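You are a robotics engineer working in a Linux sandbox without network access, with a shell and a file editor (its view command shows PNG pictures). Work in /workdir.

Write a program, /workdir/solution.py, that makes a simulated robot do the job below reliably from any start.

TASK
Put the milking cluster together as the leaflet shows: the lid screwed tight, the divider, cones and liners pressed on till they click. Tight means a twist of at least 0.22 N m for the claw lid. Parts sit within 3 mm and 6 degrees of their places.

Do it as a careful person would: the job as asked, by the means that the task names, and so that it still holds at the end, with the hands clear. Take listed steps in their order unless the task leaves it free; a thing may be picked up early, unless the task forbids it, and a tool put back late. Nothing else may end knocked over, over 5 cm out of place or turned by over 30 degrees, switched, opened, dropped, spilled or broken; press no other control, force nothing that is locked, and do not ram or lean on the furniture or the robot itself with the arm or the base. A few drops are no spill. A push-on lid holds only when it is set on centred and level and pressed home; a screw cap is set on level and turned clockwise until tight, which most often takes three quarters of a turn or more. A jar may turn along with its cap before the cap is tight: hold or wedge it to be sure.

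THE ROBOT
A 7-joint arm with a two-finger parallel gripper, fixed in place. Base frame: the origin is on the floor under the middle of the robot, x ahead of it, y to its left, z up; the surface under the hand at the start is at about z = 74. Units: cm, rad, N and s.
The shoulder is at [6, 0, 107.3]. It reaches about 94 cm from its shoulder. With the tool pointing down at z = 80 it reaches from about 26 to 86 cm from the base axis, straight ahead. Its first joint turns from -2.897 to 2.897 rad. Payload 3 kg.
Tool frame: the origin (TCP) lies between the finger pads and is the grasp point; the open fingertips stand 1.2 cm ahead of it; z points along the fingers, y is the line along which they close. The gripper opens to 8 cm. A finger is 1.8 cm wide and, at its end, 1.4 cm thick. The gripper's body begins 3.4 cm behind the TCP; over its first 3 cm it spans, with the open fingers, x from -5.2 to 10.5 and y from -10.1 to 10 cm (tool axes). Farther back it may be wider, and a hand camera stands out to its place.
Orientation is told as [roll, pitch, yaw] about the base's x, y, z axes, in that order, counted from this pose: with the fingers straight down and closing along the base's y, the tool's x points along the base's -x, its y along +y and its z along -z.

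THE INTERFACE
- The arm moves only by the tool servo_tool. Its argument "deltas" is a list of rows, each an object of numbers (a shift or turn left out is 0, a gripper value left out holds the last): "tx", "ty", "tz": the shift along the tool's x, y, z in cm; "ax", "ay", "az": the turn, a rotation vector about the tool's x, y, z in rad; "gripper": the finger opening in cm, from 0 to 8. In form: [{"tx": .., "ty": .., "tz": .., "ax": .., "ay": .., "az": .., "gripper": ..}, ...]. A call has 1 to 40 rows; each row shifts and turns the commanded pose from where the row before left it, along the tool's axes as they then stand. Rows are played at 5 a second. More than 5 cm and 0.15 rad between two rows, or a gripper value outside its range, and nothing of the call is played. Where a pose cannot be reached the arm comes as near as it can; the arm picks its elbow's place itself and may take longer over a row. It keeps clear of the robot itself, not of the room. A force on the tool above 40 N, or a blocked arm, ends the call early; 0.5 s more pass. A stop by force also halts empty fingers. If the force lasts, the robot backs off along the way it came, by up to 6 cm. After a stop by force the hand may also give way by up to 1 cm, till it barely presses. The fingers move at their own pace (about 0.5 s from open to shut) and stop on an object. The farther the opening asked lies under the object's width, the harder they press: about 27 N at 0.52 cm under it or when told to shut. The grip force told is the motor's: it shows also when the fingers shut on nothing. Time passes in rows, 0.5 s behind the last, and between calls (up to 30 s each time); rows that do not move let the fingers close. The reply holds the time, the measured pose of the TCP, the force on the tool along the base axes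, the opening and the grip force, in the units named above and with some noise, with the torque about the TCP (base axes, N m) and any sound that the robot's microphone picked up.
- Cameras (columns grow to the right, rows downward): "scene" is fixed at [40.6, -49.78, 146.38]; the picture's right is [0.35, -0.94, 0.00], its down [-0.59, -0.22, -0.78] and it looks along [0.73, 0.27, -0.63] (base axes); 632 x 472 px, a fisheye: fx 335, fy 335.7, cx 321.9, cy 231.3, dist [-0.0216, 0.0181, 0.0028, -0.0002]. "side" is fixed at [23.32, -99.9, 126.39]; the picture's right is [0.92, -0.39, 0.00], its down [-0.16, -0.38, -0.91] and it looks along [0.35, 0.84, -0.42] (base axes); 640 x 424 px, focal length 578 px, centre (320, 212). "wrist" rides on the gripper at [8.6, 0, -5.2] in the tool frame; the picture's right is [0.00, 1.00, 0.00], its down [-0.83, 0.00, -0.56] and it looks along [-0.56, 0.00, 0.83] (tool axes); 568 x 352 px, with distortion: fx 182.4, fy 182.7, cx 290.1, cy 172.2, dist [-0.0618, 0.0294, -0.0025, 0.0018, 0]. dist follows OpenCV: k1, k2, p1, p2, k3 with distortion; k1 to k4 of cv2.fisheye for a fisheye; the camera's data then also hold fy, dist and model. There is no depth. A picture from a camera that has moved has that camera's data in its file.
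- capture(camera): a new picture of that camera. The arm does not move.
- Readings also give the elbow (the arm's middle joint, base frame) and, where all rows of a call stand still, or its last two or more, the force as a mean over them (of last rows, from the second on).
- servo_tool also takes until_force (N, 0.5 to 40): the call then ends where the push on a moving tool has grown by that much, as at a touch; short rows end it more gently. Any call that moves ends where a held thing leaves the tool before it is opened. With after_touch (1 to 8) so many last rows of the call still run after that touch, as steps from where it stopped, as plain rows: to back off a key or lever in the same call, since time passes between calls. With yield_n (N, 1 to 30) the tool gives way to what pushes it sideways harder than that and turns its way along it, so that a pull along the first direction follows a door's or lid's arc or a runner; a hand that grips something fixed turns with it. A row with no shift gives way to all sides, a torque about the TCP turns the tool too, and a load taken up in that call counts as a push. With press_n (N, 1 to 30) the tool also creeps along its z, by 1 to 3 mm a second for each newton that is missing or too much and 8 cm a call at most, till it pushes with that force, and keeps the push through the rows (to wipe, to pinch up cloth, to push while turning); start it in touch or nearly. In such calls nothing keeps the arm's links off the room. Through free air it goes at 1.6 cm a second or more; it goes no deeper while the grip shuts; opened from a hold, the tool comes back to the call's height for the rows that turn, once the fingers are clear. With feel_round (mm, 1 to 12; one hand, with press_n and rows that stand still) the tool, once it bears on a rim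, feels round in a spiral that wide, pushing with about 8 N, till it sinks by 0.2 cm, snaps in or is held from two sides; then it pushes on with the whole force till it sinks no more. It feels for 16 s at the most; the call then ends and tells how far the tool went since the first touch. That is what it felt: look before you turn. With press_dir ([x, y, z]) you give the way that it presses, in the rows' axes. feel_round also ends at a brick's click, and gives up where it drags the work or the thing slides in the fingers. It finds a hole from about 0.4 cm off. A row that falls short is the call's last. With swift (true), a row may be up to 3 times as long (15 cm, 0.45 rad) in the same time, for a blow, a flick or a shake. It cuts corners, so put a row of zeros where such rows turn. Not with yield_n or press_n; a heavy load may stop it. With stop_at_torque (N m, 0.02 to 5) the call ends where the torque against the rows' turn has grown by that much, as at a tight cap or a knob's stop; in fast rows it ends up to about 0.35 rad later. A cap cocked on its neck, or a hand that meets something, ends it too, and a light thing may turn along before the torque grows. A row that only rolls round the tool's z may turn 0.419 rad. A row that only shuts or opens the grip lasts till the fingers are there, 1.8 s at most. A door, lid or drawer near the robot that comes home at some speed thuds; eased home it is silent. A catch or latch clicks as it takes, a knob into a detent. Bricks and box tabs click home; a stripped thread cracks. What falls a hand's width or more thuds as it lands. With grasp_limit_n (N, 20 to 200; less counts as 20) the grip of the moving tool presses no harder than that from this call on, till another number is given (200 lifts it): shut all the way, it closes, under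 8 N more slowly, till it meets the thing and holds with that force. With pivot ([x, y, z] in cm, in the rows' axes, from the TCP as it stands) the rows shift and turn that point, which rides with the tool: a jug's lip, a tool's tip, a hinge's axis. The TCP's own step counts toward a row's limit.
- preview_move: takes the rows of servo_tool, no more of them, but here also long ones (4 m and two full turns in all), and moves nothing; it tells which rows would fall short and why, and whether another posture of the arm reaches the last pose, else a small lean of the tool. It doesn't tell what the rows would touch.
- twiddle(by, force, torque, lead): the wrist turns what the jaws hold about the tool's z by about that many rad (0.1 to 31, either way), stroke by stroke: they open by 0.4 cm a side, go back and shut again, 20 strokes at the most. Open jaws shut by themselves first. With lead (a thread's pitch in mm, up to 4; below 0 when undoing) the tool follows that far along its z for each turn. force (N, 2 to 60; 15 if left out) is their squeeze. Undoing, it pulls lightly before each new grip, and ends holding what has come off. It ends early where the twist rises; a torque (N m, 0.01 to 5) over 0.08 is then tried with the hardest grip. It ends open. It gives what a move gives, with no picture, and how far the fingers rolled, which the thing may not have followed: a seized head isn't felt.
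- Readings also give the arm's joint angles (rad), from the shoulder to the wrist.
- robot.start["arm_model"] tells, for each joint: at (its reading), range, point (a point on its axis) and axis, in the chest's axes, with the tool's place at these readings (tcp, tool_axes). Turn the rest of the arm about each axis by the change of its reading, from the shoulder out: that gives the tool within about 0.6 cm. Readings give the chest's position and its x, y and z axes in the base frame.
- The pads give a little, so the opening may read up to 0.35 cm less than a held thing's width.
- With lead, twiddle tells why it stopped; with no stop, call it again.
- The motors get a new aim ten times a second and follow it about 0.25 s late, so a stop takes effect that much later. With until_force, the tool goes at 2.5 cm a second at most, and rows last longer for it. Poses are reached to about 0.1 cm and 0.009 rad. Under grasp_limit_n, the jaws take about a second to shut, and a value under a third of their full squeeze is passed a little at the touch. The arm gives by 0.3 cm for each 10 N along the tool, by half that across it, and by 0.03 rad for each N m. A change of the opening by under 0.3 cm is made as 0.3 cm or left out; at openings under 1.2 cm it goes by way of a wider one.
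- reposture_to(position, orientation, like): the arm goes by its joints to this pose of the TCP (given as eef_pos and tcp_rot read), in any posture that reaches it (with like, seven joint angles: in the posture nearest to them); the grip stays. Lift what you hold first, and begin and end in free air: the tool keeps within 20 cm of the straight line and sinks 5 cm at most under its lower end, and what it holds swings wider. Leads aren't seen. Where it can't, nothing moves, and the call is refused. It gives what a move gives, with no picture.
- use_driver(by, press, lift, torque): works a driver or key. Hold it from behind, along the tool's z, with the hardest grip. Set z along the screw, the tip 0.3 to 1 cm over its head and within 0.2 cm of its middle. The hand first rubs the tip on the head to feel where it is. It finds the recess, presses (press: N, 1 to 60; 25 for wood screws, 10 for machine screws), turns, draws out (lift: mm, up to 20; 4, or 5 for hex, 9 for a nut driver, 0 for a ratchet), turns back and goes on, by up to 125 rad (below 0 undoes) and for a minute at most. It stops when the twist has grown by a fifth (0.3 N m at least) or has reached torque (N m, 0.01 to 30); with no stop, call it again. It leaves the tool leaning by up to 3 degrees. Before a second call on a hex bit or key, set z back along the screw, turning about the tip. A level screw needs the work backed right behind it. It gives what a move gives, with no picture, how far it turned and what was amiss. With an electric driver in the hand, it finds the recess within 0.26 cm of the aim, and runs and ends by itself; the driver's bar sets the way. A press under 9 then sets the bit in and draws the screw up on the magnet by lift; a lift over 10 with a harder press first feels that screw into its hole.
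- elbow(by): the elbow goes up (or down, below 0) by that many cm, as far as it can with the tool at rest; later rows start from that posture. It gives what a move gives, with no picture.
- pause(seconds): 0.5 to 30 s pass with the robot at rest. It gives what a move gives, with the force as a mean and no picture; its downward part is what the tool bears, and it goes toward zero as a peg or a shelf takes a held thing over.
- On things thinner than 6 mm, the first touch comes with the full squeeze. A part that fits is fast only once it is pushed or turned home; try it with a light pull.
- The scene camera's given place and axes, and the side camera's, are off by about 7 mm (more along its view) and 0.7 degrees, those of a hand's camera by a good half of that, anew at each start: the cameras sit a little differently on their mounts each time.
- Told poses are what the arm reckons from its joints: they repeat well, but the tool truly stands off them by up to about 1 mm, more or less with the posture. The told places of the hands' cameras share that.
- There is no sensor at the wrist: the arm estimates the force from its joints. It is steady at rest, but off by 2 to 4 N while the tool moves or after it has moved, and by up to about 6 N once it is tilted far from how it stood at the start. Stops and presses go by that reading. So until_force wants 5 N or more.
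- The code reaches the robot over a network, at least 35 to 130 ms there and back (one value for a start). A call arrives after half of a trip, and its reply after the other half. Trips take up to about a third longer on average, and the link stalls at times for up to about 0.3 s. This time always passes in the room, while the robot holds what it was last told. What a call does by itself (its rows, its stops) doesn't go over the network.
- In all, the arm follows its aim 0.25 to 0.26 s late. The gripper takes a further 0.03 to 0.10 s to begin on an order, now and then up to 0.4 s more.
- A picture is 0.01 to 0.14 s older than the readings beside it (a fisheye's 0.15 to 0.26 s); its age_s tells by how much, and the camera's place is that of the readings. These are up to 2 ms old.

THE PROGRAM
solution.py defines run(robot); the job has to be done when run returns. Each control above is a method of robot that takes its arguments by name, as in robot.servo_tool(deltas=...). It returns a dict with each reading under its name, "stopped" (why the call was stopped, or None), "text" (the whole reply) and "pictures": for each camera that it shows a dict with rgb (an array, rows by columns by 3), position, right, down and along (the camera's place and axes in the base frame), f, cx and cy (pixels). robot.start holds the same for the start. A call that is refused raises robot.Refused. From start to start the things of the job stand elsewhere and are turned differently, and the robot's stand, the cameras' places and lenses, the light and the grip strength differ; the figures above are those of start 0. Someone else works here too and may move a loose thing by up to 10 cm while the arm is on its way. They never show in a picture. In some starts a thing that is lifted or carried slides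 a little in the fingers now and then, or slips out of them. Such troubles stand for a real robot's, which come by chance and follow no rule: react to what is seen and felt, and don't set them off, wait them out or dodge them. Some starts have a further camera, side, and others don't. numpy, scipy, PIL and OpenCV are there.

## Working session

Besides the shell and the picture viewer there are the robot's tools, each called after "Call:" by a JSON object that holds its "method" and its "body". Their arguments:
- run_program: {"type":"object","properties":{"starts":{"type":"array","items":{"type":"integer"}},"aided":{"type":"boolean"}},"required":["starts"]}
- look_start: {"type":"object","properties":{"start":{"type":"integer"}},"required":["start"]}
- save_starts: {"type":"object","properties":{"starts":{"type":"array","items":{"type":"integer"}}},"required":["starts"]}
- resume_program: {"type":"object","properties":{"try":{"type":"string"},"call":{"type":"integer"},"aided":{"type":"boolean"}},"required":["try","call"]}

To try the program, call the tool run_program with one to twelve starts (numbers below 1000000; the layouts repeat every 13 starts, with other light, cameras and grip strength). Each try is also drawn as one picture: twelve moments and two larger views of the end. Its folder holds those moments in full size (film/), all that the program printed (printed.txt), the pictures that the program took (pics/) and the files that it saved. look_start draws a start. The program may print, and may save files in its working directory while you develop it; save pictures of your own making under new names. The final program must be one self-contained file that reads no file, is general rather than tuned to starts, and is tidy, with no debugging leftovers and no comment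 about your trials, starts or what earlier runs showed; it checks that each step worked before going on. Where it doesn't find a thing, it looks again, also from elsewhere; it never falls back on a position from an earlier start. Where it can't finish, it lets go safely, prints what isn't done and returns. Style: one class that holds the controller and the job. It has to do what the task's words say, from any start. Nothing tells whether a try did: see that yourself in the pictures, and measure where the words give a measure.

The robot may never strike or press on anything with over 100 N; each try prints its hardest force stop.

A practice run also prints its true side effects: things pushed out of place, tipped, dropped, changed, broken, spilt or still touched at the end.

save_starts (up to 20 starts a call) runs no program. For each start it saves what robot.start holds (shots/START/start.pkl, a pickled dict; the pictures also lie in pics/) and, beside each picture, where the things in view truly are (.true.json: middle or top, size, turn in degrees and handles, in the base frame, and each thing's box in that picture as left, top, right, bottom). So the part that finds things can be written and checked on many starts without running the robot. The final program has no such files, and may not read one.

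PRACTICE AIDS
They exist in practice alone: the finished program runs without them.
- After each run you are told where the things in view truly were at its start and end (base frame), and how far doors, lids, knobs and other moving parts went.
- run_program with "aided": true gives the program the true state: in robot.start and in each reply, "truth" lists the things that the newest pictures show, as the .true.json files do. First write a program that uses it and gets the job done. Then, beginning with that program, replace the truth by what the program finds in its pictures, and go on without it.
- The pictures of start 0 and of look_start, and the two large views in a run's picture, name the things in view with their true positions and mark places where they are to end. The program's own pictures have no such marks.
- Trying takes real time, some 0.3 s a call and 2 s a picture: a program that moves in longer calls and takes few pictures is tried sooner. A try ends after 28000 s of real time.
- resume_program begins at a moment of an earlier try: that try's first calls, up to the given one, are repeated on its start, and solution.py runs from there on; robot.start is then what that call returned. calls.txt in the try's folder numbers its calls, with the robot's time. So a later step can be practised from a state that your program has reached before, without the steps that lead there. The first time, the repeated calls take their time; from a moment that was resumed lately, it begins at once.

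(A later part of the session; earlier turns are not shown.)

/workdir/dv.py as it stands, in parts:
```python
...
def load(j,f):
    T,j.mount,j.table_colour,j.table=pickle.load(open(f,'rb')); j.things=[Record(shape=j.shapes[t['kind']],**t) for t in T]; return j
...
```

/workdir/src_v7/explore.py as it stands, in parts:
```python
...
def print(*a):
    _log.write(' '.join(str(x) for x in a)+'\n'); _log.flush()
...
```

Call:
{"method": "run_program", "body": {"starts": [160,161,162,163,164,165,166,167,168,169]}}

```text
start 160: the program ran to its end; ended at 1885 s after 1369 calls; force stops 0; side effects: none; picture: runs/052_start160/film.png
truly, at the start (base frame, cm): valve ball middle [49.0, 22.6, 75.0], turned 124.0 degrees; claw seal middle [78.7, 40.1, 75.8], turned -90.0 degrees; teat cup shell middle [50.6, 4.7, 79.9], turned 50.0 degrees; teat cup shell middle [62.5, -20.6, 79.9], turned 103.0 degrees; teat cup shell middle [57.7, -29.4, 79.9], turned 125.0 degrees; teat cup shell middle [66.9, -39.8, 79.9], turned 75.0 degrees; claw lid middle [74.4, 24.3, 76.8], turned 6.0 degrees; air divider middle [65.4, 26.0, 75.1], turned -43.0 degrees; amber sight cone middle [62.2, 46.9, 76.1], turned -161.0 degrees; teat cup liner middle [78.2, 4.1, 76.1], turned -49.0 degrees; amber sight cone middle [64.8, 34.3, 76.1], turned -106.0 degrees; teat cup liner middle [70.0, -20.1, 76.1], turned 134.0 degrees; amber sight cone middle [57.7, 21.9, 76.1], turned -111.0 degrees; teat cup liner middle [67.3, -13.1, 76.1], turned 148.0 degrees; amber sight cone middle [63.6, 53.4, 76.1], turned -9.0 degrees; teat cup liner middle [85.1, -36.2, 76.3], turned 151.0 degrees
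truly, at the end (base frame, cm): valve ball middle [67.0, 6.9, 77.2], turned 129.0 degrees; claw seal middle [67.0, 7.0, 78.7], turned -75.0 degrees; teat cup shell middle [72.9, 13.4, 86.4], turned -88.0 degrees; teat cup shell middle [72.8, 0.6, 86.4], turned -89.0 degrees; teat cup shell middle [60.1, 13.4, 86.4], turned -92.0 degrees; teat cup shell middle [60.0, 0.6, 86.4], turned -89.0 degrees; claw lid middle [67.0, 7.0, 80.9], turned 150.0 degrees; air divider middle [67.0, 7.0, 83.0], turned -90.0 degrees; amber sight cone middle [60.6, 13.4, 80.2], turned 134.0 degrees; teat cup liner middle [73.4, 0.6, 90.2], turned -87.0 degrees; amber sight cone middle [73.4, 0.6, 80.2], turned -141.0 degrees; teat cup liner middle [73.5, 13.4, 90.2], turned -46.0 degrees; amber sight cone middle [73.4, 13.4, 80.2], turned -148.0 degrees; teat cup liner middle [60.6, 13.4, 90.2], turned 140.0 degrees; amber sight cone middle [60.6, 0.6, 80.2], turned -44.0 degrees; teat cup liner middle [60.6, 0.6, 90.2], turned -81.0 degrees
The cluster is assembled.

start 161: the program ran to its end; ended at 2563 s after 1889 calls; force stops 0; side effects: none; picture: runs/052_start161/film.png
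truly, at the start (base frame, cm): valve ball middle [78.3, 3.6, 75.0], turned -169.0 degrees; claw seal middle [76.8, 31.2, 75.8], turned -85.0 degrees; teat cup shell middle [67.1, -27.2, 79.9], turned 171.0 degrees; teat cup shell middle [43.4, -25.5, 79.9], turned -160.0 degrees; teat cup shell middle [52.3, -11.3, 79.9], turned -124.0 degrees; teat cup shell middle [57.2, -53.2, 79.9], turned -75.0 degrees; claw lid middle [79.9, 11.9, 76.8], turned -116.0 degrees; air divider middle [67.3, 42.1, 75.1], turned 166.0 degrees; amber sight cone middle [53.6, 21.4, 76.1], turned -120.0 degrees; teat cup liner middle [79.3, -11.2, 76.2], turned -42.0 degrees; amber sight cone middle [42.3, -5.7, 76.1], turned 25.0 degrees; teat cup liner middle [83.9, -45.7, 76.1], turned -64.0 degrees; amber sight cone middle [62.7, 10.4, 76.1], turned 32.0 degrees; teat cup liner middle [66.3, -41.9, 76.1], turned -125.0 degrees; amber sight cone middle [67.4, 26.8, 76.1], turned -108.0 degrees; teat cup liner middle [53.2, -42.8, 76.1], turned -126.0 degrees
truly, at the end (base frame, cm): valve ball middle [67.1, -7.9, 77.2], turned -160.0 degrees; claw seal middle [67.0, -8.0, 78.7], turned -105.0 degrees; teat cup shell middle [72.9, -14.4, 86.4], turned -91.0 degrees; teat cup shell middle [60.0, -1.6, 86.4], turned -90.0 degrees; teat cup shell middle [72.8, -1.5, 86.4], turned -90.0 degrees; teat cup shell middle [60.0, -14.4, 86.4], turned -89.0 degrees; claw lid middle [67.0, -8.0, 80.9], turned 74.0 degrees; air divider middle [67.0, -8.0, 83.0], turned 90.0 degrees; amber sight cone middle [73.4, -14.4, 80.2], turned -135.0 degrees; teat cup liner middle [73.4, -14.4, 90.2], turned -108.0 degrees; amber sight cone middle [73.4, -1.6, 80.2], turned 60.0 degrees; teat cup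 liner middle [60.6, -14.4, 90.2], turned -81.0 degrees; amber sight cone middle [60.6, -14.4, 80.2], turned -65.0 degrees; teat cup liner middle [60.6, -1.6, 90.2], turned -115.0 degrees; amber sight cone middle [60.6, -1.6, 80.2], turned -160.0 degrees; teat cup liner middle [73.4, -1.5, 90.2], turned -114.0 degrees
Looking again: the cone slipped out.
Looking again: the cone is not where it was.
Looking again: the shell slipped out.
Looking again: the shell slipped out.
The cluster is assembled.

start 162: the program ran to its end; ended at 3047 s after 2202 calls; force stops 0; side effects: none; picture: runs/052_start162/film.png
truly, at the start (base frame, cm): valve ball middle [81.2, 34.8, 75.8], turned 118.0 degrees; claw seal middle [78.0, 45.0, 75.8], turned -90.0 degrees; teat cup shell middle [60.4, -3.8, 79.9], turned -111.0 degrees; teat cup shell middle [65.1, -38.3, 79.9], turned -50.0 degrees; teat cup shell middle [45.0, 0.4, 79.9], turned -37.0 degrees; teat cup shell middle [52.6, -37.3, 79.9], turned -94.0 degrees; claw lid middle [63.5, 50.9, 76.0], turned 142.0 degrees; air divider middle [74.2, 28.9, 75.9], turned 65.0 degrees; amber sight cone middle [77.6, 16.5, 76.1], turned -155.0 degrees; teat cup liner middle [61.8, 9.3, 79.3], turned -6.0 degrees; amber sight cone middle [56.9, 19.1, 76.1], turned 173.0 degrees; teat cup liner middle [77.0, -1.3, 76.1], turned -53.0 degrees; amber sight cone middle [65.1, 21.3, 76.1], turned 37.0 degrees; teat cup liner middle [72.1, -24.7, 76.3], turned -32.0 degrees; amber sight cone middle [55.9, 27.4, 76.1], turned -162.0 degrees; teat cup liner middle [86.0, -36.5, 76.1], turned 74.0 degrees
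truly, at the end (base frame, cm): valve ball middle [66.9, 7.0, 77.2], turned 121.0 degrees; claw seal middle [67.1, 7.0, 78.7], turned -80.0 degrees; teat cup shell middle [72.8, 0.6, 86.4], turned -90.0 degrees; teat cup shell middle [72.8, 13.5, 86.4], turned -89.0 degrees; teat cup shell middle [60.0, 13.5, 86.4], turned -91.0 degrees; teat cup shell middle [60.0, 0.7, 86.4], turned -90.0 degrees; claw lid middle [67.0, 7.0, 80.9], turned -115.0 degrees; air divider middle [67.0, 7.0, 83.0], turned 90.0 degrees; amber sight cone middle [73.4, 13.4, 80.2], turned -149.0 degrees; teat cup liner middle [73.4, 13.5, 90.2], turned -76.0 degrees; amber sight cone middle [60.6, 13.4, 80.2], turned 178.0 degrees; teat cup liner middle [60.5, 13.5, 90.2], turned -90.0 degrees; amber sight cone middle [73.4, 0.6, 80.2], turned 31.0 degrees; teat cup liner middle [73.4, 0.6, 90.2], turned 130.0 degrees; amber sight cone middle [60.6, 0.6, 80.2], turned 148.0 degrees; teat cup liner middle [60.6, 0.7, 90.2], turned -147.0 degrees
Looking again: the shell slipped out.
Looking again: no shell can be taken.
Looking again: the shell is not where it was.
Looking again: the shell is not where it was.
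The cluster is assembled.

start 163: the program ran to its end; ended at 2041 s after 1475 calls; force stops 0; side effects: none; picture: runs/052_start163/film.png
truly, at the start (base frame, cm): valve ball middle [72.3, 51.1, 75.0], turned 48.0 degrees; claw seal middle [78.0, 40.0, 75.8], turned -90.0 degrees; teat cup shell middle [56.3, 0.1, 79.9], turned -15.0 degrees; teat cup shell middle [79.1, -6.6, 79.9], turned 115.0 degrees; teat cup shell middle [65.8, -8.9, 79.9], turned 160.0 degrees; teat cup shell middle [55.6, -47.3, 79.9], turned -86.0 degrees; claw lid middle [45.7, 9.5, 76.0], turned -91.0 degrees; air divider middle [80.1, 0.9, 75.1], turned 167.0 degrees; amber sight cone middle [79.8, 12.2, 76.1], turned 169.0 degrees; teat cup liner middle [85.2, -38.1, 76.1], turned 106.0 degrees; amber sight cone middle [55.1, 11.8, 76.1], turned -10.0 degrees; teat cup liner middle [56.6, -21.7, 76.1], turned -170.0 degrees; amber sight cone middle [56.7, 37.4, 76.1], turned 114.0 degrees; teat cup liner middle [54.2, -37.2, 76.1], turned -25.0 degrees; amber sight cone middle [61.3, 48.9, 76.1], turned 90.0 degrees; teat cup liner middle [69.7, -19.3, 76.4], turned -158.0 degrees
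truly, at the end (base frame, cm): valve ball middle [67.1, 2.1, 77.2], turned -129.0 degrees; claw seal middle [67.0, 2.0, 78.7], turned -45.0 degrees; teat cup shell middle [60.0, 8.4, 86.4], turned -91.0 degrees; teat cup shell middle [72.9, 8.4, 86.4], turned -90.0 degrees; teat cup shell middle [72.9, -4.4, 86.4], turned -91.0 degrees; teat cup shell middle [60.0, -4.4, 86.4], turned -90.0 degrees; claw lid middle [67.0, 2.0, 80.9], turned 70.0 degrees; amber sight cone middle [73.4, -4.4, 80.2], turned -49.0 degrees; teat cup liner middle [60.6, -4.4, 90.2], turned -79.0 degrees; amber sight cone middle [73.4, 8.4, 80.2], turned 0.0 degrees; teat cup liner middle [73.4, -4.4, 90.2], turned 162.0 degrees; amber sight cone middle [60.6, 8.4, 80.2], turned 99.0 degrees; teat cup liner middle [60.6, 8.4, 90.2], turned -121.0 degrees; amber sight cone middle [60.6, -4.4, 80.2], turned 26.0 degrees; teat cup liner middle [73.4, 8.4, 90.2], turned -149.0 degrees; liner holder middle [76.6, -28.7, 78.0], turned -88.0 degrees
The cluster is assembled.

start 164: the program ran to its end; ended at 2598 s after 1787 calls; force stops 0; side effects: none; picture: runs/052_start164/film.png
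truly, at the start (base frame, cm): valve ball middle [70.3, 29.1, 75.0], turned 52.0 degrees; claw seal middle [78.0, 50.0, 75.8], turned -90.0 degrees; teat cup shell middle [66.1, -34.6, 79.9], turned -132.0 degrees; teat cup shell middle [57.7, -3.4, 79.9], turned 81.0 degrees; teat cup shell middle [48.5, -11.3, 79.9], turned 69.0 degrees; teat cup shell middle [58.4, -16.1, 79.9], turned 9.0 degrees; claw lid middle [57.5, 23.1, 76.3], turned 139.0 degrees; air divider middle [60.7, 42.6, 75.1], turned -117.0 degrees; amber sight cone middle [47.5, 33.1, 76.1], turned -63.0 degrees; teat cup liner middle [73.7, 8.4, 77.3], turned -47.0 degrees; amber sight cone middle [81.0, 20.7, 76.1], turned -151.0 degrees; teat cup liner middle [88.1, -25.1, 76.1], turned -36.0 degrees; amber sight cone middle [66.2, 63.6, 76.1], turned 84.0 degrees; teat cup liner middle [77.2, 1.5, 76.1], turned -134.0 degrees; amber sight cone middle [47.8, 49.2, 76.1], turned 92.0 degrees; teat cup liner middle [50.9, -25.9, 76.1], turned 177.0 degrees
truly, at the end (base frame, cm): valve ball middle [66.9, 12.0, 77.2], turned 53.0 degrees; claw seal middle [67.0, 12.0, 78.7], turned -86.0 degrees; teat cup shell middle [60.0, 18.3, 86.4], turned -90.0 degrees; teat cup shell middle [72.9, 5.6, 86.4], turned -91.0 degrees; teat cup shell middle [72.9, 18.4, 86.4], turned -89.0 degrees; teat cup shell middle [60.0, 5.6, 86.4], turned -90.0 degrees; claw lid middle [67.0, 12.0, 80.9], turned -38.0 degrees; air divider middle [67.0, 12.0, 83.0], turned -179.0 degrees; amber sight cone middle [73.4, 5.6, 80.2], turned -127.0 degrees; teat cup liner middle [73.4, 18.4, 90.2], turned -131.0 degrees; amber sight cone middle [73.4, 18.4, 80.2], turned -136.0 degrees; teat cup liner middle [60.6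, 5.6, 90.2], turned 118.0 degrees; amber sight cone middle [60.6, 5.6, 80.2], turned 45.0 degrees; teat cup liner middle [73.4, 5.6, 90.2], turned -43.0 degrees; amber sight cone middle [60.6, 18.4, 80.2], turned 47.0 degrees; teat cup liner middle [60.6, 18.3, 90.2], turned -154.0 degrees
Looking again: the liner slipped out.
Looking again: the shell slipped out.
Looking again: the shell is not where it was.
Looking again: the shell slipped out.
Looking again: the shell slipped out.
The cluster is assembled.

start 165: the program ran to its end; ended at 4982 s after 2576 calls; force stops 0; side effects: none; picture: runs/052_start165/film.png
truly, at the start (base frame, cm): valve ball middle [76.4, 29.1, 75.8], turned 89.0 degrees; claw seal middle [78.0, 45.0, 75.8], turned -90.0 degrees; teat cup shell middle [55.0, -8.0, 79.9], turned 104.0 degrees; teat cup shell middle [49.5, 2.7, 79.9], turned -112.0 degrees; teat cup shell middle [83.3, -36.1, 79.9], turned -91.0 degrees; teat cup shell middle [73.2, -46.3, 79.9], turned -109.0 degrees; claw lid middle [48.5, 50.9, 76.0], turned 2.0 degrees; air divider middle [87.7, 34.4, 75.1], turned -28.0 degrees; amber sight cone middle [59.3, 54.9, 76.1], turned -118.0 degrees; teat cup liner middle [80.0, 5.5, 76.1], turned -24.0 degrees; amber sight cone middle [80.8, 17.3, 76.1], turned 69.0 degrees; teat cup liner middle [65.3, 16.5, 76.4], turned 151.0 degrees; amber sight cone middle [57.1, 45.5, 76.1], turned -65.0 degrees; teat cup liner middle [59.0, -28.5, 76.1], turned 134.0 degrees; amber sight cone middle [67.5, 46.5, 76.1], turned -35.0 degrees; teat cup liner middle [51.7, -23.3, 76.1], turned 157.0 degrees
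truly, at the end (base frame, cm): valve ball middle [67.0, 7.1, 77.2], turned 44.0 degrees; claw seal middle [67.1, 7.0, 78.7], turned -88.0 degrees; teat cup shell middle [57.2, -23.5, 79.9], turned 89.0 degrees; teat cup shell middle [64.3, 35.9, 79.9], turned -30.0 degrees; teat cup shell middle [83.3, -36.1, 79.9], turned -91.0 degrees; teat cup shell middle [56.0, 30.1, 79.9], turned -61.0 degrees; claw lid middle [67.0, 7.0, 80.9], turned 163.0 degrees; air divider middle [93.9, 32.3, 75.1], turned -28.0 degrees; amber sight cone middle [59.3, 54.9, 76.1], turned -118.0 degrees; teat cup liner middle [58.6, -43.6, 76.1], turned 2.0 degrees; amber sight cone middle [80.8, 17.3, 76.1], turned 69.0 degrees; teat cup liner middle [65.3, 16.5, 76.4], turned 151.0 degrees; amber sight cone middle [57.1, 45.5, 76.1], turned -65.0 degrees; teat cup liner middle [50.4, -12.6, 76.1], turned -102.0 degrees; amber sight cone middle [67.5, 46.5, 76.1], turned -35.0 degrees; teat cup liner middle [48.6, 39.6, 76.1], turned 65.0 degrees
Looking again: the divider is not where it was.
Looking again: no divider can be taken.
Looking again: no divider can be taken.
Looking again: the divider is not where it was.
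Looking again: the divider is not where it was.
Looking again: the divider is not where it was.
Looking again: a divider is nowhere to be seen.
Looking again: no divider can be taken.
Looking again: no divider can be taken.
Looking again: the divider is not where it was.
Looking again: the shell has moved.
Looking again: the divider is not where it was.
Looking again: the divider is not where it was.
Looking again: the divider is not where it was.
Looking again: a divider is nowhere to be seen.
Looking again: no divider can be taken.
Looking again: no divider can be taken.
Looking again: a divider is nowhere to be seen.
Looking again: no divider can be taken.
Looking again: no divider can be taken.
Looking again: a divider is nowhere to be seen.
Looking again: no divider can be taken.
Giving up: no divider can be taken.
Not done: 1 divider, 4 cone, 4 shell, 4 liner not properly in place.

start 166: the program ran to its end; ended at 1955 s after 1497 calls; force stops 0; side effects: none; picture: runs/052_start166/film.png
truly, at the start (base frame, cm): valve ball middle [60.8, 46.4, 75.0], turned 60.0 degrees; claw seal middle [77.6, 45.3, 75.8], turned -87.0 degrees; teat cup shell middle [66.7, -25.0, 79.9], turned -74.0 degrees; teat cup shell middle [55.8, 2.5, 79.9], turned -68.0 degrees; teat cup shell middle [62.8, -35.0, 79.9], turned -43.0 degrees; teat cup shell middle [82.3, -45.9, 79.9], turned 9.0 degrees; claw lid middle [67.6, 15.7, 76.5], turned -172.0 degrees; air divider middle [80.4, 4.2, 75.1], turned 41.0 degrees; amber sight cone middle [51.7, 26.9, 76.1], turned -90.0 degrees; teat cup liner middle [62.1, -10.7, 76.1], turned -162.0 degrees; amber sight cone middle [44.8, 43.7, 76.1], turned -32.0 degrees; teat cup liner middle [65.6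, -43.8, 76.1], turned 46.0 degrees; amber sight cone middle [66.1, 54.0, 76.1], turned -52.0 degrees; teat cup liner middle [54.0, -38.6, 76.1], turned -108.0 degrees; amber sight cone middle [63.5, 40.1, 76.1], turned -83.0 degrees; teat cup liner middle [55.8, -26.7, 76.1], turned 167.0 degrees
truly, at the end (base frame, cm): valve ball middle [67.0, 6.9, 77.2], turned -27.0 degrees; claw seal middle [67.0, 7.0, 78.7], turned -44.0 degrees; teat cup shell middle [72.9, 13.4, 86.4], turned -90.0 degrees; teat cup shell middle [60.0, 0.6, 86.4], turned -90.0 degrees; teat cup shell middle [72.8, 0.5, 86.4], turned -90.0 degrees; teat cup shell middle [60.0, 13.4, 86.4], turned -90.0 degrees; claw lid middle [67.0, 7.0, 80.9], turned -10.0 degrees; air divider middle [67.0, 7.0, 83.0], turned 0.0 degrees; amber sight cone middle [73.4, 13.4, 80.2], turned -75.0 degrees; teat cup liner middle [73.4, 0.5, 90.2], turned -108.0 degrees; amber sight cone middle [60.6, 13.4, 80.2], turned -35.0 degrees; teat cup liner middle [60.5, 0.6, 90.2], turned 139.0 degrees; amber sight cone middle [60.6, 0.6, 80.2], turned -152.0 degrees; teat cup liner middle [60.6, 13.4, 90.2], turned -63.0 degrees; amber sight cone middle [73.4, 0.6, 80.2], turned -89.0 degrees; teat cup liner middle [73.4, 13.4, 90.2], turned -132.0 degrees
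Looking again: the seal slipped out.
Looking again: the shell slipped out.
Looking again: the shell slipped out.
The cluster is assembled.

start 167: the program ran to its end; ended at 2053 s after 1545 calls; force stops 1, the hardest at 60 N; side effects: none; picture: runs/052_start167/film.png
truly, at the start (base frame, cm): valve ball middle [84.0, 38.1, 75.0], turned -167.0 degrees; claw seal middle [73.7, 30.0, 75.8], turned -90.0 degrees; teat cup shell middle [56.8, -14.2, 79.9], turned 116.0 degrees; teat cup shell middle [57.6, -37.0, 79.9], turned -53.0 degrees; teat cup shell middle [71.5, -62.9, 79.9], turned 177.0 degrees; teat cup shell middle [63.1, -49.9, 79.9], turned -170.0 degrees; claw lid middle [66.7, 12.2, 76.5], turned 51.0 degrees; air divider middle [57.8, 35.0, 75.1], turned -79.0 degrees; amber sight cone middle [81.4, 1.9, 76.1], turned -152.0 degrees; teat cup liner middle [75.2, -7.1, 76.6], turned 37.0 degrees; amber sight cone middle [70.6, 39.3, 76.1], turned -124.0 degrees; teat cup liner middle [53.0, -48.5, 76.1], turned 98.0 degrees; amber sight cone middle [58.9, 14.2, 76.1], turned -178.0 degrees; teat cup liner middle [76.1, -16.7, 76.3], turned -18.0 degrees; amber sight cone middle [56.9, -3.1, 76.1], turned 75.0 degrees; teat cup liner middle [70.3, -34.1, 76.3], turned 103.0 degrees
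truly, at the end (base frame, cm): valve ball middle [67.0, -8.1, 77.2], turned 117.0 degrees; claw seal middle [67.0, -8.1, 78.7], turned -91.0 degrees; teat cup shell middle [72.8, -1.6, 86.4], turned -91.0 degrees; teat cup shell middle [72.8, -14.5, 86.4], turned -89.0 degrees; teat cup shell middle [60.0, -14.4, 86.4], turned -89.0 degrees; teat cup shell middle [60.0, -1.7, 86.4], turned -91.0 degrees; claw lid middle [67.0, -8.0, 80.9], turned -171.0 degrees; air divider middle [67.0, -8.0, 83.0], turned -89.0 degrees; amber sight cone middle [73.4, -14.4, 80.2], turned -148.0 degrees; teat cup liner middle [73.3, -14.5, 90.2], turned -121.0 degrees; amber sight cone middle [60.6, -14.4, 80.2], turned -125.0 degrees; teat cup liner middle [60.6, -1.7, 90.2], turned -149.0 degrees; amber sight cone middle [60.6, -1.6, 80.2], turned 152.0 degrees; teat cup liner middle [60.6, -14.4, 90.2], turned 115.0 degrees; amber sight cone middle [73.4, -1.6, 80.2], turned 60.0 degrees; teat cup liner middle [73.4, -1.6, 90.2], turned -168.0 degrees
Looking again: the cone is not where it was.
Looking again: the shell slipped out.
Looking again: the liner slipped out.
The cluster is assembled.

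start 168: the program ran to its end; ended at 1768 s after 1320 calls; force stops 0; side effects: none; picture: runs/052_start168/film.png
truly, at the start (base frame, cm): valve ball middle [58.4, 29.5, 75.0], turned 113.0 degrees; claw seal middle [68.2, 44.6, 75.8], turned -76.0 degrees; teat cup shell middle [51.3, -2.7, 79.9], turned -147.0 degrees; teat cup shell middle [45.2, -11.4, 79.9], turned 175.0 degrees; teat cup shell middle [64.0, -45.1, 79.9], turned -127.0 degrees; teat cup shell middle [67.1, -22.1, 79.9], turned -58.0 degrees; claw lid middle [61.4, 19.5, 76.0], turned 171.0 degrees; air divider middle [65.0, 10.2, 75.6], turned 132.0 degrees; amber sight cone middle [46.1, 41.7, 76.1], turned 72.0 degrees; teat cup liner middle [68.0, -32.5, 76.1], turned 50.0 degrees; amber sight cone middle [50.6, 16.4, 76.1], turned -85.0 degrees; teat cup liner middle [71.1, 0.8, 79.3], turned -158.0 degrees; amber sight cone middle [85.2, 30.4, 76.1], turned 28.0 degrees; teat cup liner middle [86.1, -35.2, 76.3], turned 150.0 degrees; amber sight cone middle [75.5, 17.0, 76.1], turned 117.0 degrees; teat cup liner middle [82.2, -48.8, 76.1], turned 16.0 degrees
truly, at the end (base frame, cm): valve ball middle [67.0, 2.1, 77.2], turned -156.0 degrees; claw seal middle [67.0, 2.0, 78.7], turned -146.0 degrees; teat cup shell middle [72.8, 8.4, 86.4], turned -90.0 degrees; teat cup shell middle [60.0, 8.4, 86.4], turned -90.0 degrees; teat cup shell middle [60.1, -4.4, 86.4], turned -90.0 degrees; teat cup shell middle [72.9, -4.4, 86.4], turned -89.0 degrees; claw lid middle [67.0, 2.0, 80.9], turned -31.0 degrees; air divider middle [67.0, 2.0, 83.0], turned 90.0 degrees; amber sight cone middle [60.6, -4.4, 80.2], turned -83.0 degrees; teat cup liner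 middle [73.4, 8.4, 90.2], turned -145.0 degrees; amber sight cone middle [73.4, -4.4, 80.2], turned -80.0 degrees; teat cup liner middle [73.4, -4.4, 90.2], turned -158.0 degrees; amber sight cone middle [60.6, 8.4, 80.2], turned -13.0 degrees; teat cup liner middle [60.6, -4.4, 90.2], turned -76.0 degrees; amber sight cone middle [73.4, 8.4, 80.2], turned 102.0 degrees; teat cup liner middle [60.6, 8.4, 90.2], turned 129.0 degrees
The cluster is assembled.

start 169: the program ran to its end; ended at 2364 s after 1760 calls; force stops 0; side effects: none; picture: runs/052_start169/film.png
truly, at the start (base frame, cm): valve ball middle [47.2, 1.0, 75.0], turned -31.0 degrees; claw seal middle [77.7, 34.6, 75.8], turned -91.0 degrees; teat cup shell middle [64.7, -39.8, 79.9], turned 9.0 degrees; teat cup shell middle [64.4, -27.6, 79.9], turned 6.0 degrees; teat cup shell middle [60.6, -56.7, 79.9], turned 172.0 degrees; teat cup shell middle [88.1, -41.3, 79.9], turned 78.0 degrees; claw lid middle [59.2, 8.3, 76.0], turned 28.0 degrees; air divider middle [65.9, -20.2, 75.1], turned 21.0 degrees; amber sight cone middle [59.8, 20.1, 76.1], turned -70.0 degrees; teat cup liner middle [88.4, -33.3, 76.2], turned 29.0 degrees; amber sight cone middle [78.3, 7.8, 76.1], turned -77.0 degrees; teat cup liner middle [60.4, -5.6, 79.3], turned 79.0 degrees; amber sight cone middle [87.5, 24.0, 76.1], turned -6.0 degrees; teat cup liner middle [51.8, -23.9, 76.1], turned 109.0 degrees; amber sight cone middle [63.7, 33.6, 76.1], turned -38.0 degrees; teat cup liner middle [51.4, -40.3, 76.1], turned -81.0 degrees
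truly, at the end (base frame, cm): valve ball middle [67.0, -8.0, 77.2], turned -76.0 degrees; claw seal middle [67.0, -8.0, 78.7], turned -166.0 degrees; teat cup shell middle [72.9, -14.4, 86.4], turned -89.0 degrees; teat cup shell middle [72.9, -1.6, 86.4], turned -90.0 degrees; teat cup shell middle [60.0, -1.6, 86.4], turned -90.0 degrees; teat cup shell middle [60.1, -14.4, 86.4], turned -89.0 degrees; claw lid middle [67.0, -8.0, 80.9], turned 174.0 degrees; air divider middle [67.0, -8.0, 83.0], turned 0.0 degrees; amber sight cone middle [73.4, -14.4, 80.2], turned -87.0 degrees; teat cup liner middle [60.6, -1.6, 90.2], turned 156.0 degrees; amber sight cone middle [73.4, -1.6, 80.2], turned -99.0 degrees; teat cup liner middle [60.6, -14.4, 90.2], turned 34.0 degrees; amber sight cone middle [60.6, -1.6, 80.2], turned -46.0 degrees; teat cup liner middle [73.5, -14.3, 90.2], turned -128.0 degrees; amber sight cone middle [60.6, -14.4, 80.2], turned -133.0 degrees; teat cup liner middle [73.4, -1.6, 90.2], turned -82.0 degrees
Looking again: the shell has moved.
Looking again: the shell has moved.
The cluster is assembled.
```

```bash
cd /workdir && cmp solution.py final_v7.py && ls runs/052_start163 runs/052_start163/film | head -40; ls runs/052_start163/pics | tail -5; cat runs/052_start163/printed.txt | head
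```

```text
runs/052_start163:
calls.txt
film
film.png
pics
printed.txt
solution.py

runs/052_start163/film:
00_0s.png
01_48s.png
02_123s.png
03_209s.png
04_321s.png
05_492s.png
06_697s.png
07_952s.png
08_1171s.png
09_1443s.png
10_1688s.png
11_2041s.png
985_wrist.png
990_wrist.json
990_wrist.png
996_wrist.json
996_wrist.png
The cluster is assembled.
```

View /workdir/runs/052_start163/film.png

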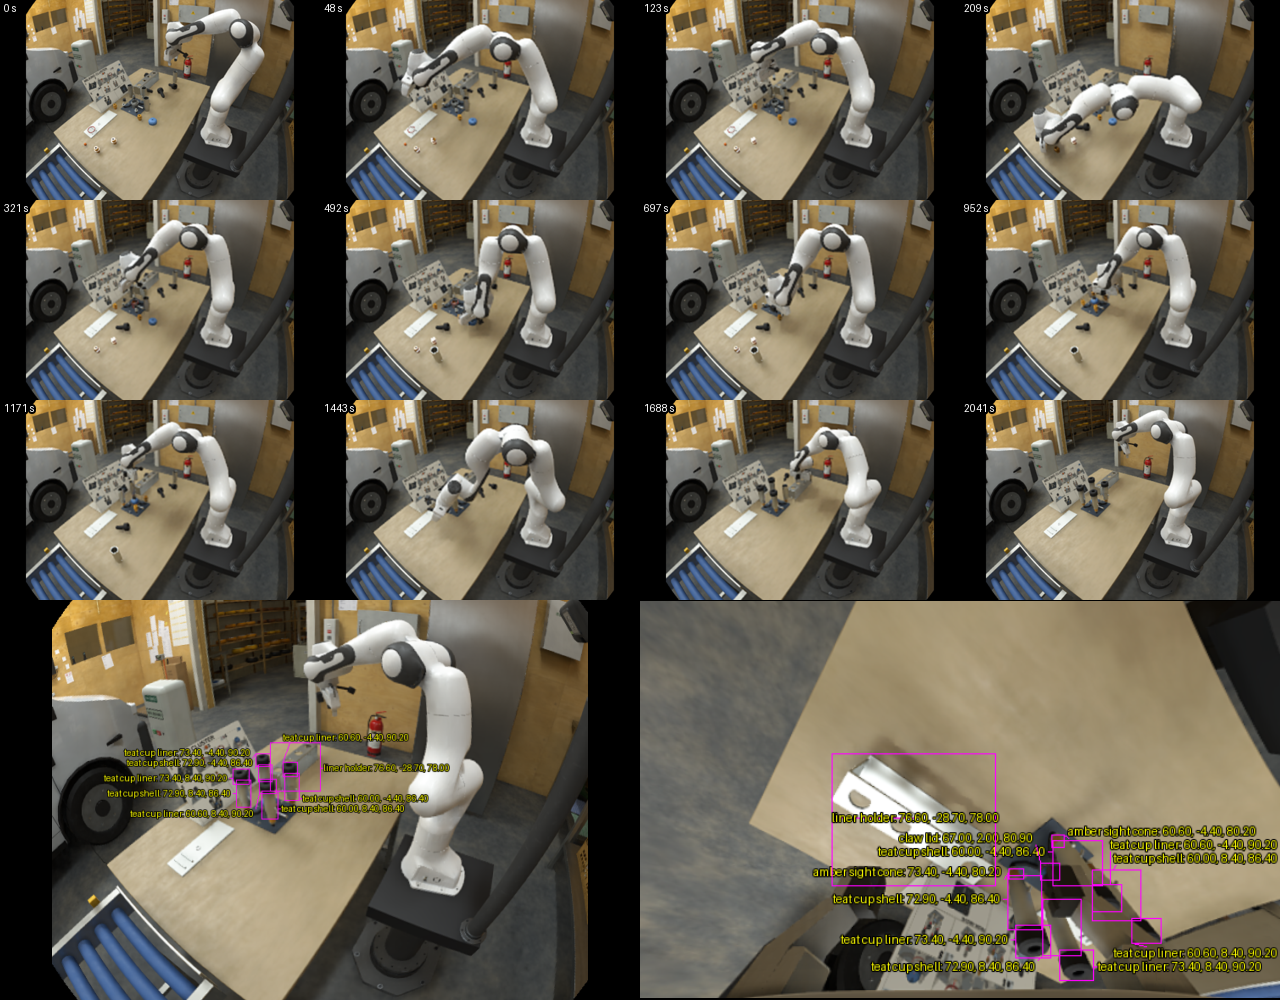

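View /workdir/runs/052_start165/film.png

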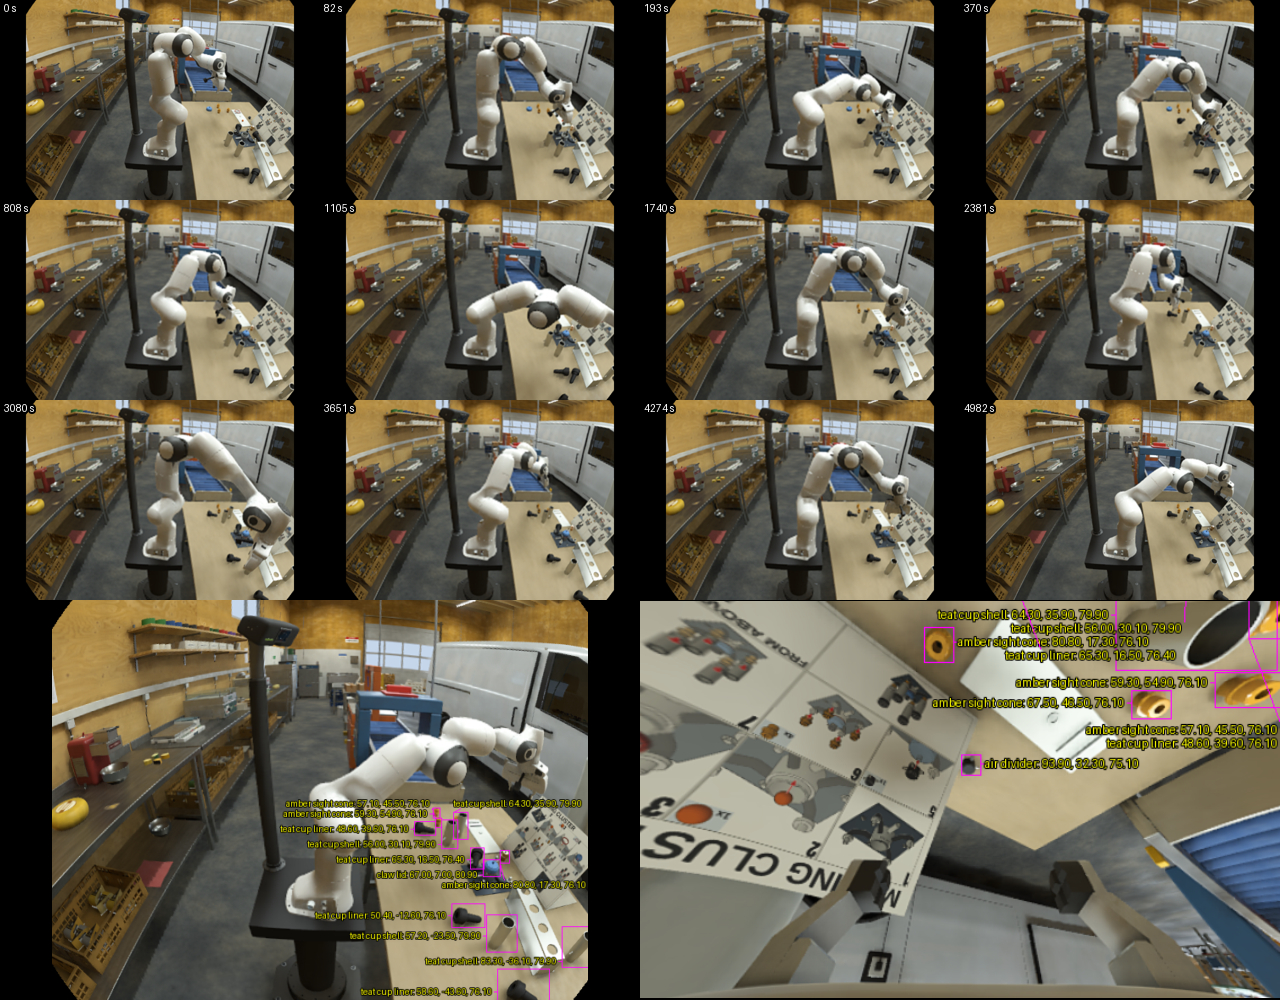

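```bash
cd /workdir && ls runs/052_start163/pics | grep png | sed 's/_.*//' | sort -n | tail -24 | tr '\n' ' '; cat runs/052_start163/pics/996_wrist.json; echo; cat mosaic.py | head -30; cat yawhist.py
```

```text
1405 1415 1419 1423 1430 1436 1441 1444 1450 1456 1459 1468 1473 1477 1483 1487 1491 1498 1501 1506 1510 1529 1533 1538 {"position": [48.11, -3.31, 103.18], "right": [-0.6828, 0.7306, -0.0013], "down": [0.5092, 0.4772, 0.7162], "along": [0.5238, 0.4884, -0.6979], "f": 182.4, "cx": 290.1, "cy": 172.2, "fy": 182.7, "dist": [-0.0618, 0.0294, -0.0025, 0.0018, 0], "model": "radial", "age_s": 0.049}
import cv2,glob,sys,numpy as np,os
def mosaic(files,out,cols=3,k=1.0,crop=None,gamma=1):
    ims=[]
    for x in files:
        im=cv2.imread(x)
        if crop: im=im[crop[1]:crop[3],crop[0]:crop[2]]
        im=cv2.resize(im,None,fx=k,fy=k,interpolation=cv2.INTER_CUBIC)
        if gamma!=1: im=((im/255.)**gamma*255).astype(np.uint8)
        cv2.putText(im,os.path.basename(x)[:12],(3,14),0,.5,(0,0,255),1); ims.append(im)
    h=max(i.shape[0] for i in ims); w=max(i.shape[1] for i in ims)
    M=np.zeros((h*((len(ims)+cols-1)//cols),w*cols,3),np.uint8)
    for i,im in enumerate(ims): M[i//cols*h:i//cols*h+im.shape[0],i%cols*w:i%cols*w+im.shape[1]]=im
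    cv2.imwrite(out,M)
if __name__=='__main__':
    mosaic(sys.argv[3:],'v/a.png',int(sys.argv[1]),float(sys.argv[2]))
exec(open('/workdir/dv.py').read())
say=lambda t:''
d=sys.argv[1]; sx,sy=map(float,sys.argv[2:4]); first=int(sys.argv[4])
pics=sorted(glob.glob(d+'/pics/*wrist.png'),key=lambda n:int(os.path.basename(n).split('_')[0]))
j=newjob()
c,s=np.cos(CAMERA_LEAN),np.sin(CAMERA_LEAN)
inT=pose(CAMERA,np.array([[0,1,0],[-c,0,-s],[-s,0,c]]).T)
def view(p,op=8):
    P=pic(pics[p]); cam=pose(P['position'],Rotation.from_matrix(np.array([P['right'],P['down'],P['along']]).T).as_matrix())
    v=make_view(P,cam@inverse(inT),op); mount_camera([v],j.mount); return v
V=[view(p) for p in range(1,19)]
j.table_colour=table_colour(V,74); j.find('claw',V[:14],IN_REACH,least=.25); j.claw=j.things[0]; j.calibrate(V); print(middle(j.claw),np.degrees(yaw_of(j.claw.pose)),j.mount,len(pics))
seat=min(j.seats('shell'),key=lambda s:np.hypot(s[0,3]-sx,s[1,3]-sy))
for p in range(first,len(pics)):
    v=view(p); t=Thing('shell',j.shapes['shell'],seat); t.slack=LEVEL
    if np.linalg.norm(v.camera[:3,3]-middle(t))>30: continue
    j.refine(t,[v],(3,2,1.5),LEVEL)
    if t.edges<.35: continue
    t.pose=pose(t.pose[:3,3],seat[:3,:3]); base=t.pose; marks=[]
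    A=np.radians(np.arange(-15,15.1,.5))
    for a in A:
        t.pose=base@pose(0,turn(UP*a)); L=find_edges(outline(t,v,[],t.shape.piece>0),2)
        marks.append((L.clear*np.exp(-(L.shift/1.3)**2)-.25)[L.rim].sum())
    marks=ndimage.gaussian_filter1d(np.array(marks),2)
    if marks.max()>4: print(p,os.path.basename(pics[p]),'cam',(v.camera[:3,3]-middle(t)).round(0),'e%.2f'%t.edges,'off',(middle(t)-seat[:3,3])[:2].round(2),'yaw %.1f n%.0f'%(np.degrees(A[marks.argmax()]),marks.max()))
```

```bash
cd /workdir && wc -l src/*.py && cat src/job.py
```

```text
    48 src/dev.py
    14 src/drop.py
     7 src/exp_turn.py
    87 src/explore.py
   166 src/fit.py
   141 src/hand.py
     6 src/head.py
   161 src/job.py
   266 src/job2.py
   179 src/job3.py
   168 src/job4.py
   412 src/job5.py
    97 src/kin.py
    94 src/parts.py
    11 src/resume.py
   181 src/search.py
    89 src/shapes.py
     4 src/tail.py
  2131 total


class Trouble(Exception):
    """Something went otherwise than planned; `place` is where to look for what may have moved."""

    def __init__(self, what, place=None):
        super().__init__(what)
        self.place = place


class ClusterAssembly:
    """Drives the arm and puts the milking cluster together."""

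    def __init__(self, robot):
        self.robot = robot
        self.arm = make_arm(robot.start)
        self.shapes = make_shapes()
        self.things, self.furniture, self.waiting, self.dismissed, self.failed_grasps = [], [], [], [], []
        self.claw = self.extent = self.rack_home = None
        self.held = self.in_hand = self.width = None
        self.table, self.table_colour = 74.0, None
        self.mount, self.leniency = np.zeros(6), 0.0
        self.clicked = self.unsettled = False
        self.dice = np.random.default_rng(1)
        self.note(robot.start)

    # ------------------------------------------------------------ moving

    def note(self, reply):
        self.reply, self.joints, self.opening = reply, np.array(reply['joint angles']), reply['opening']
        self.tool = pose(reply['eef_pos'], Rotation.from_euler('xyz', reply['tcp_rot']).as_matrix() @ TOOL_DOWN)
        self.clicked |= 'snap' in reply.get('heard', '')
        if self.held and (self.opening < 0.4 * self.width or reply['finger_force'] < 1):
            lost, self.held = self.held, None
            self.things.remove(lost)
            raise Trouble(f'the {lost.kind} slipped out', self.tool[:3, 3] * (1, 1, 0) + UP * self.table)
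        if self.held:
            self.held.pose = self.tool @ self.in_hand
        return reply

    def command(self, name, **arguments):
        return self.note(getattr(self.robot, name)(**arguments))

    def slide(self, goal, step=2.0, **options):
        """Moves the tool along a straight line; gives why it was stopped, if it was."""
        start = self.tool
        shift = goal[:3, 3] - start[:3, 3]
        spin = Rotation.from_matrix(start[:3, :3].T @ goal[:3, :3]).as_rotvec()
        count = int(min(39, max(np.linalg.norm(shift) / step, np.linalg.norm(spin) / 0.1) + 1))
        rows = [dict(zip(('tx', 'ty', 'tz', 'ax', 'ay', 'az'),
                         (np.r_[shift @ start[:3, :3] @ turn(spin * k / count), spin] / count).tolist()))
                for k in range(count)]
        return self.command('servo_tool', deltas=rows + [{'tz': 0.0}], **options)['stopped']

    def settle(self, goal, step=2.0):
        """Goes to a pose and corrects what the joints leave over."""
        for _ in range(4):
            left = inverse(self.tool) @ goal
            if np.linalg.norm(left[:3, 3]) < 0.04 and Rotation.from_matrix(left[:3, :3]).magnitude() < 0.006:
                return
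            if self.slide(goal, step, until_force=15):
                break
        if np.linalg.norm(self.tool[:3, 3] - goal[:3, 3]) > 0.4:
            raise Trouble('the hand did not get to its place', goal[:3, 3])

    def grip(self, opening, **options):
        for _ in range(3):
            if not self.command('servo_tool', deltas=[{'gripper': float(opening)}, {'tz': 0.0}], **options)['stopped']:
                break

    def shut(self, opening=0):
        """Shuts the fingers gently, gives way if only one of them bears, and then squeezes in full."""
        rest = self.force()
        self.grip(opening, grasp_limit_n=20)
        for _ in range(3):
            print('    shut', self.force() - rest, brief(self))  # dbg
            if np.linalg.norm(self.force() - rest) < 15:
                break
            self.slide(pose(0.015 * (self.force() - rest)) @ self.tool)
        self.grip(opening, grasp_limit_n=200)

    def obstacles(self, *without):
        return [thing for thing in self.things + self.furniture if thing not in (self.held, *without)]

    def balls(self, opening=None):
        """The balls that cover the hand and what it holds."""
        balls = hand_balls(self.opening if opening is None else opening)
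        if self.held:
            points = apply(self.in_hand, self.held.shape.points[::max(1, len(self.held.shape.points) // 70)])
            balls = np.vstack([balls, np.c_[points, np.full(len(points), 0.3)]])
        return balls

    def room(self, centres, radii, things):
        """For each row of balls: the least gap to the things, and to the table."""
        return (gaps(centres, things) - radii).min(-1), (centres[..., 2] - radii).min(-1) - self.table

    def ways(self, goal):
        """Corners of ways through joint space: straight, arched by the shoulder, or rising straight up at both ends."""
        ends, shoulder = np.array([self.joints, goal]), np.eye(7)[1]
        yield ends
        for lift, height in ((0.08, 0), (0.16, 0), (0.25, 7), (0.35, 14), (0.5, 22)):
            for inset in (0.25, 0):
                yield [ends[0], *(ends + inset * (ends[::-1] - ends) - lift * shoulder), ends[1]]
            if height:
                high = solve_joints(self.arm, raised(forward(self.arm, ends)[:, 7], height), ends)[0]
                yield [ends[0], high[0], high.mean(0) - lift / 2 * shoulder, high[1], ends[1]]

    def route(self, goal):
        """The first of these ways that keeps well over everything on the table, or else the roomiest free one."""
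        balls, best = self.balls(), (-np.inf, None)
        for corners in self.ways(goal):
            frames = forward(self.arm, np.vstack([np.linspace(a, b, int(25 * np.abs(b - a).max()) + 8)
                                                  for a, b in zip(corners, corners[1:])]))
            centres = np.hstack([carried(frames[:, 7], balls[:, :3]), forearm_balls(self.arm, frames)])
            free, height = self.room(centres, np.r_[balls[:, 3], FOREARM_RADII], self.obstacles())
            out, home = (np.linalg.norm(centres - centres[end], axis=-1).max(1) for end in (0, -1))
            spare = min((value - np.minimum(wanted, np.minimum(value[0] + slope * out, value[-1] + slope * home))).min()
                        for value, wanted, slope in ((free, 3, 0.15), (height, 13, 0.25)))
            if spare > best[0] and free.min() > min(0.5, free[0] - 0.2, free[-1] - 0.2):
                best = (spare, corners[1:])
            if best[0] > -0.4:
                break
        if best[1] is None:
            raise Trouble('there is no free way')
        return best[1]

    def hop(self, joints, tool=None, halvings=2):
        tool = forward(self.arm, joints)[0, 7] if tool is None else tool
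        angles = Rotation.from_matrix(tool[:3, :3] @ TOOL_DOWN).as_euler('xyz')
        try:
            stopped = self.command('reposture_to', position=tool[:3, 3].tolist(), orientation=angles.tolist(),
                                   like=joints.tolist())['stopped']
        except self.robot.Refused as refusal:
            if not halvings:
                raise Trouble(str(refusal))
            self.hop((self.joints + joints) / 2, None, halvings - 1)
            return self.hop(joints, tool, halvings - 1)
        if stopped:
            raise Trouble(stopped, self.tool[:3, 3])

    def travel(self, tool, joints):
        """Goes to a tool pose through free air, in hops short enough to follow the planned way and to carry gently."""
        way = [self.joints]
        for corner in self.route(joints):
            start, end = forward(self.arm, [way[-1], corner])[:, 7, :3, 3]
            count = max(np.abs(corner - way[-1]).max() / 0.8, np.linalg.norm(end - start) / 9 if self.held else 0)
            way += list(np.linspace(way[-1], corner, int(count) + 2)[1:])
        for step in way[1:-1]:
            self.hop(step)
        self.hop(joints, tool)

    def reachable(self, tools, balls, things, least):
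        """Indices of the tool poses that the arm reaches with that much room; with joints and room for each."""
        free = np.minimum(*self.room(carried(tools, balls[:, :3]), balls[:, 3], things))
        index = np.flatnonzero((free >= least) & (np.linalg.norm(tools[:, :3, 3] - self.arm.points[0], axis=1) < 95))
        if not len(index):
            return index, np.zeros((0, 7)), free[index]
        joints, arrived = solve_joints(self.arm, tools[index])
        forearm = forearm_balls(self.arm, forward(self.arm, joints))
        arrived &= np.minimum(*self.room(forearm, FOREARM_RADII, things)) > 0.5
        return index[arrived], joints[arrived], free[index[arrived]]
```

```bash
cd /workdir && cat > d163.py <<'E'
import json,glob,os,sys,numpy as np,cv2
d=sys.argv[1]; P=np.array(list(map(float,sys.argv[2:5]))); n0=int(sys.argv[5])
fs=sorted(glob.glob(d+'/pics/*wrist.png'),key=lambda n:int(os.path.basename(n).split('_')[0]))
out=[]
for f in fs:
    k=int(os.path.basename(f).split('_')[0])
    if k<n0: continue
    J=json.load(open(f[:-3]+'json'))
    R=np.array([J['right'],J['down'],J['along']]); q=R@(P-J['position'])
    if q[2]<5 or np.linalg.norm(q)>28: continue
    K=np.array([[J['f'],0,J['cx']],[0,J['fy'],J['cy']],[0,0,1]])
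    u=cv2.projectPoints(q[None],np.zeros(3),np.zeros(3),K,np.array(J['dist'],float))[0].ravel()
    im=cv2.imread(f); h,w=im.shape[:2]
    if not(45<u[0]<w-45 and 45<u[1]<h-45): continue
    c=cv2.resize(im[int(u[1])-45:int(u[1])+45,int(u[0])-45:int(u[0])+45],None,fx=2.4,fy=2.4,interpolation=cv2.INTER_CUBIC)
    cv2.putText(c,str(k),(3,14),0,.5,(0,0,255),1); out.append(c)
print(len(out)); out=out[-24:]
while len(out)%6: out.append(out[0]*0)
cv2.imwrite('v/a.png',np.vstack([np.hstack(out[i:i+6]) for i in range(0,len(out),6)]))
E
python d163.py runs/052_start163 67 2 83 1100; grep -n -i -E "snap|click" runs/052_start163/calls.txt | cut -c1-200 | head -20; head -5 runs/052_start163/calls.txt | cut -c1-300
```

```text
12
1 3.6 s reposture_to
2 4.8 s pause
3 4.8 s capture
4 7.0 s reposture_to
5 8.1 s pause
```

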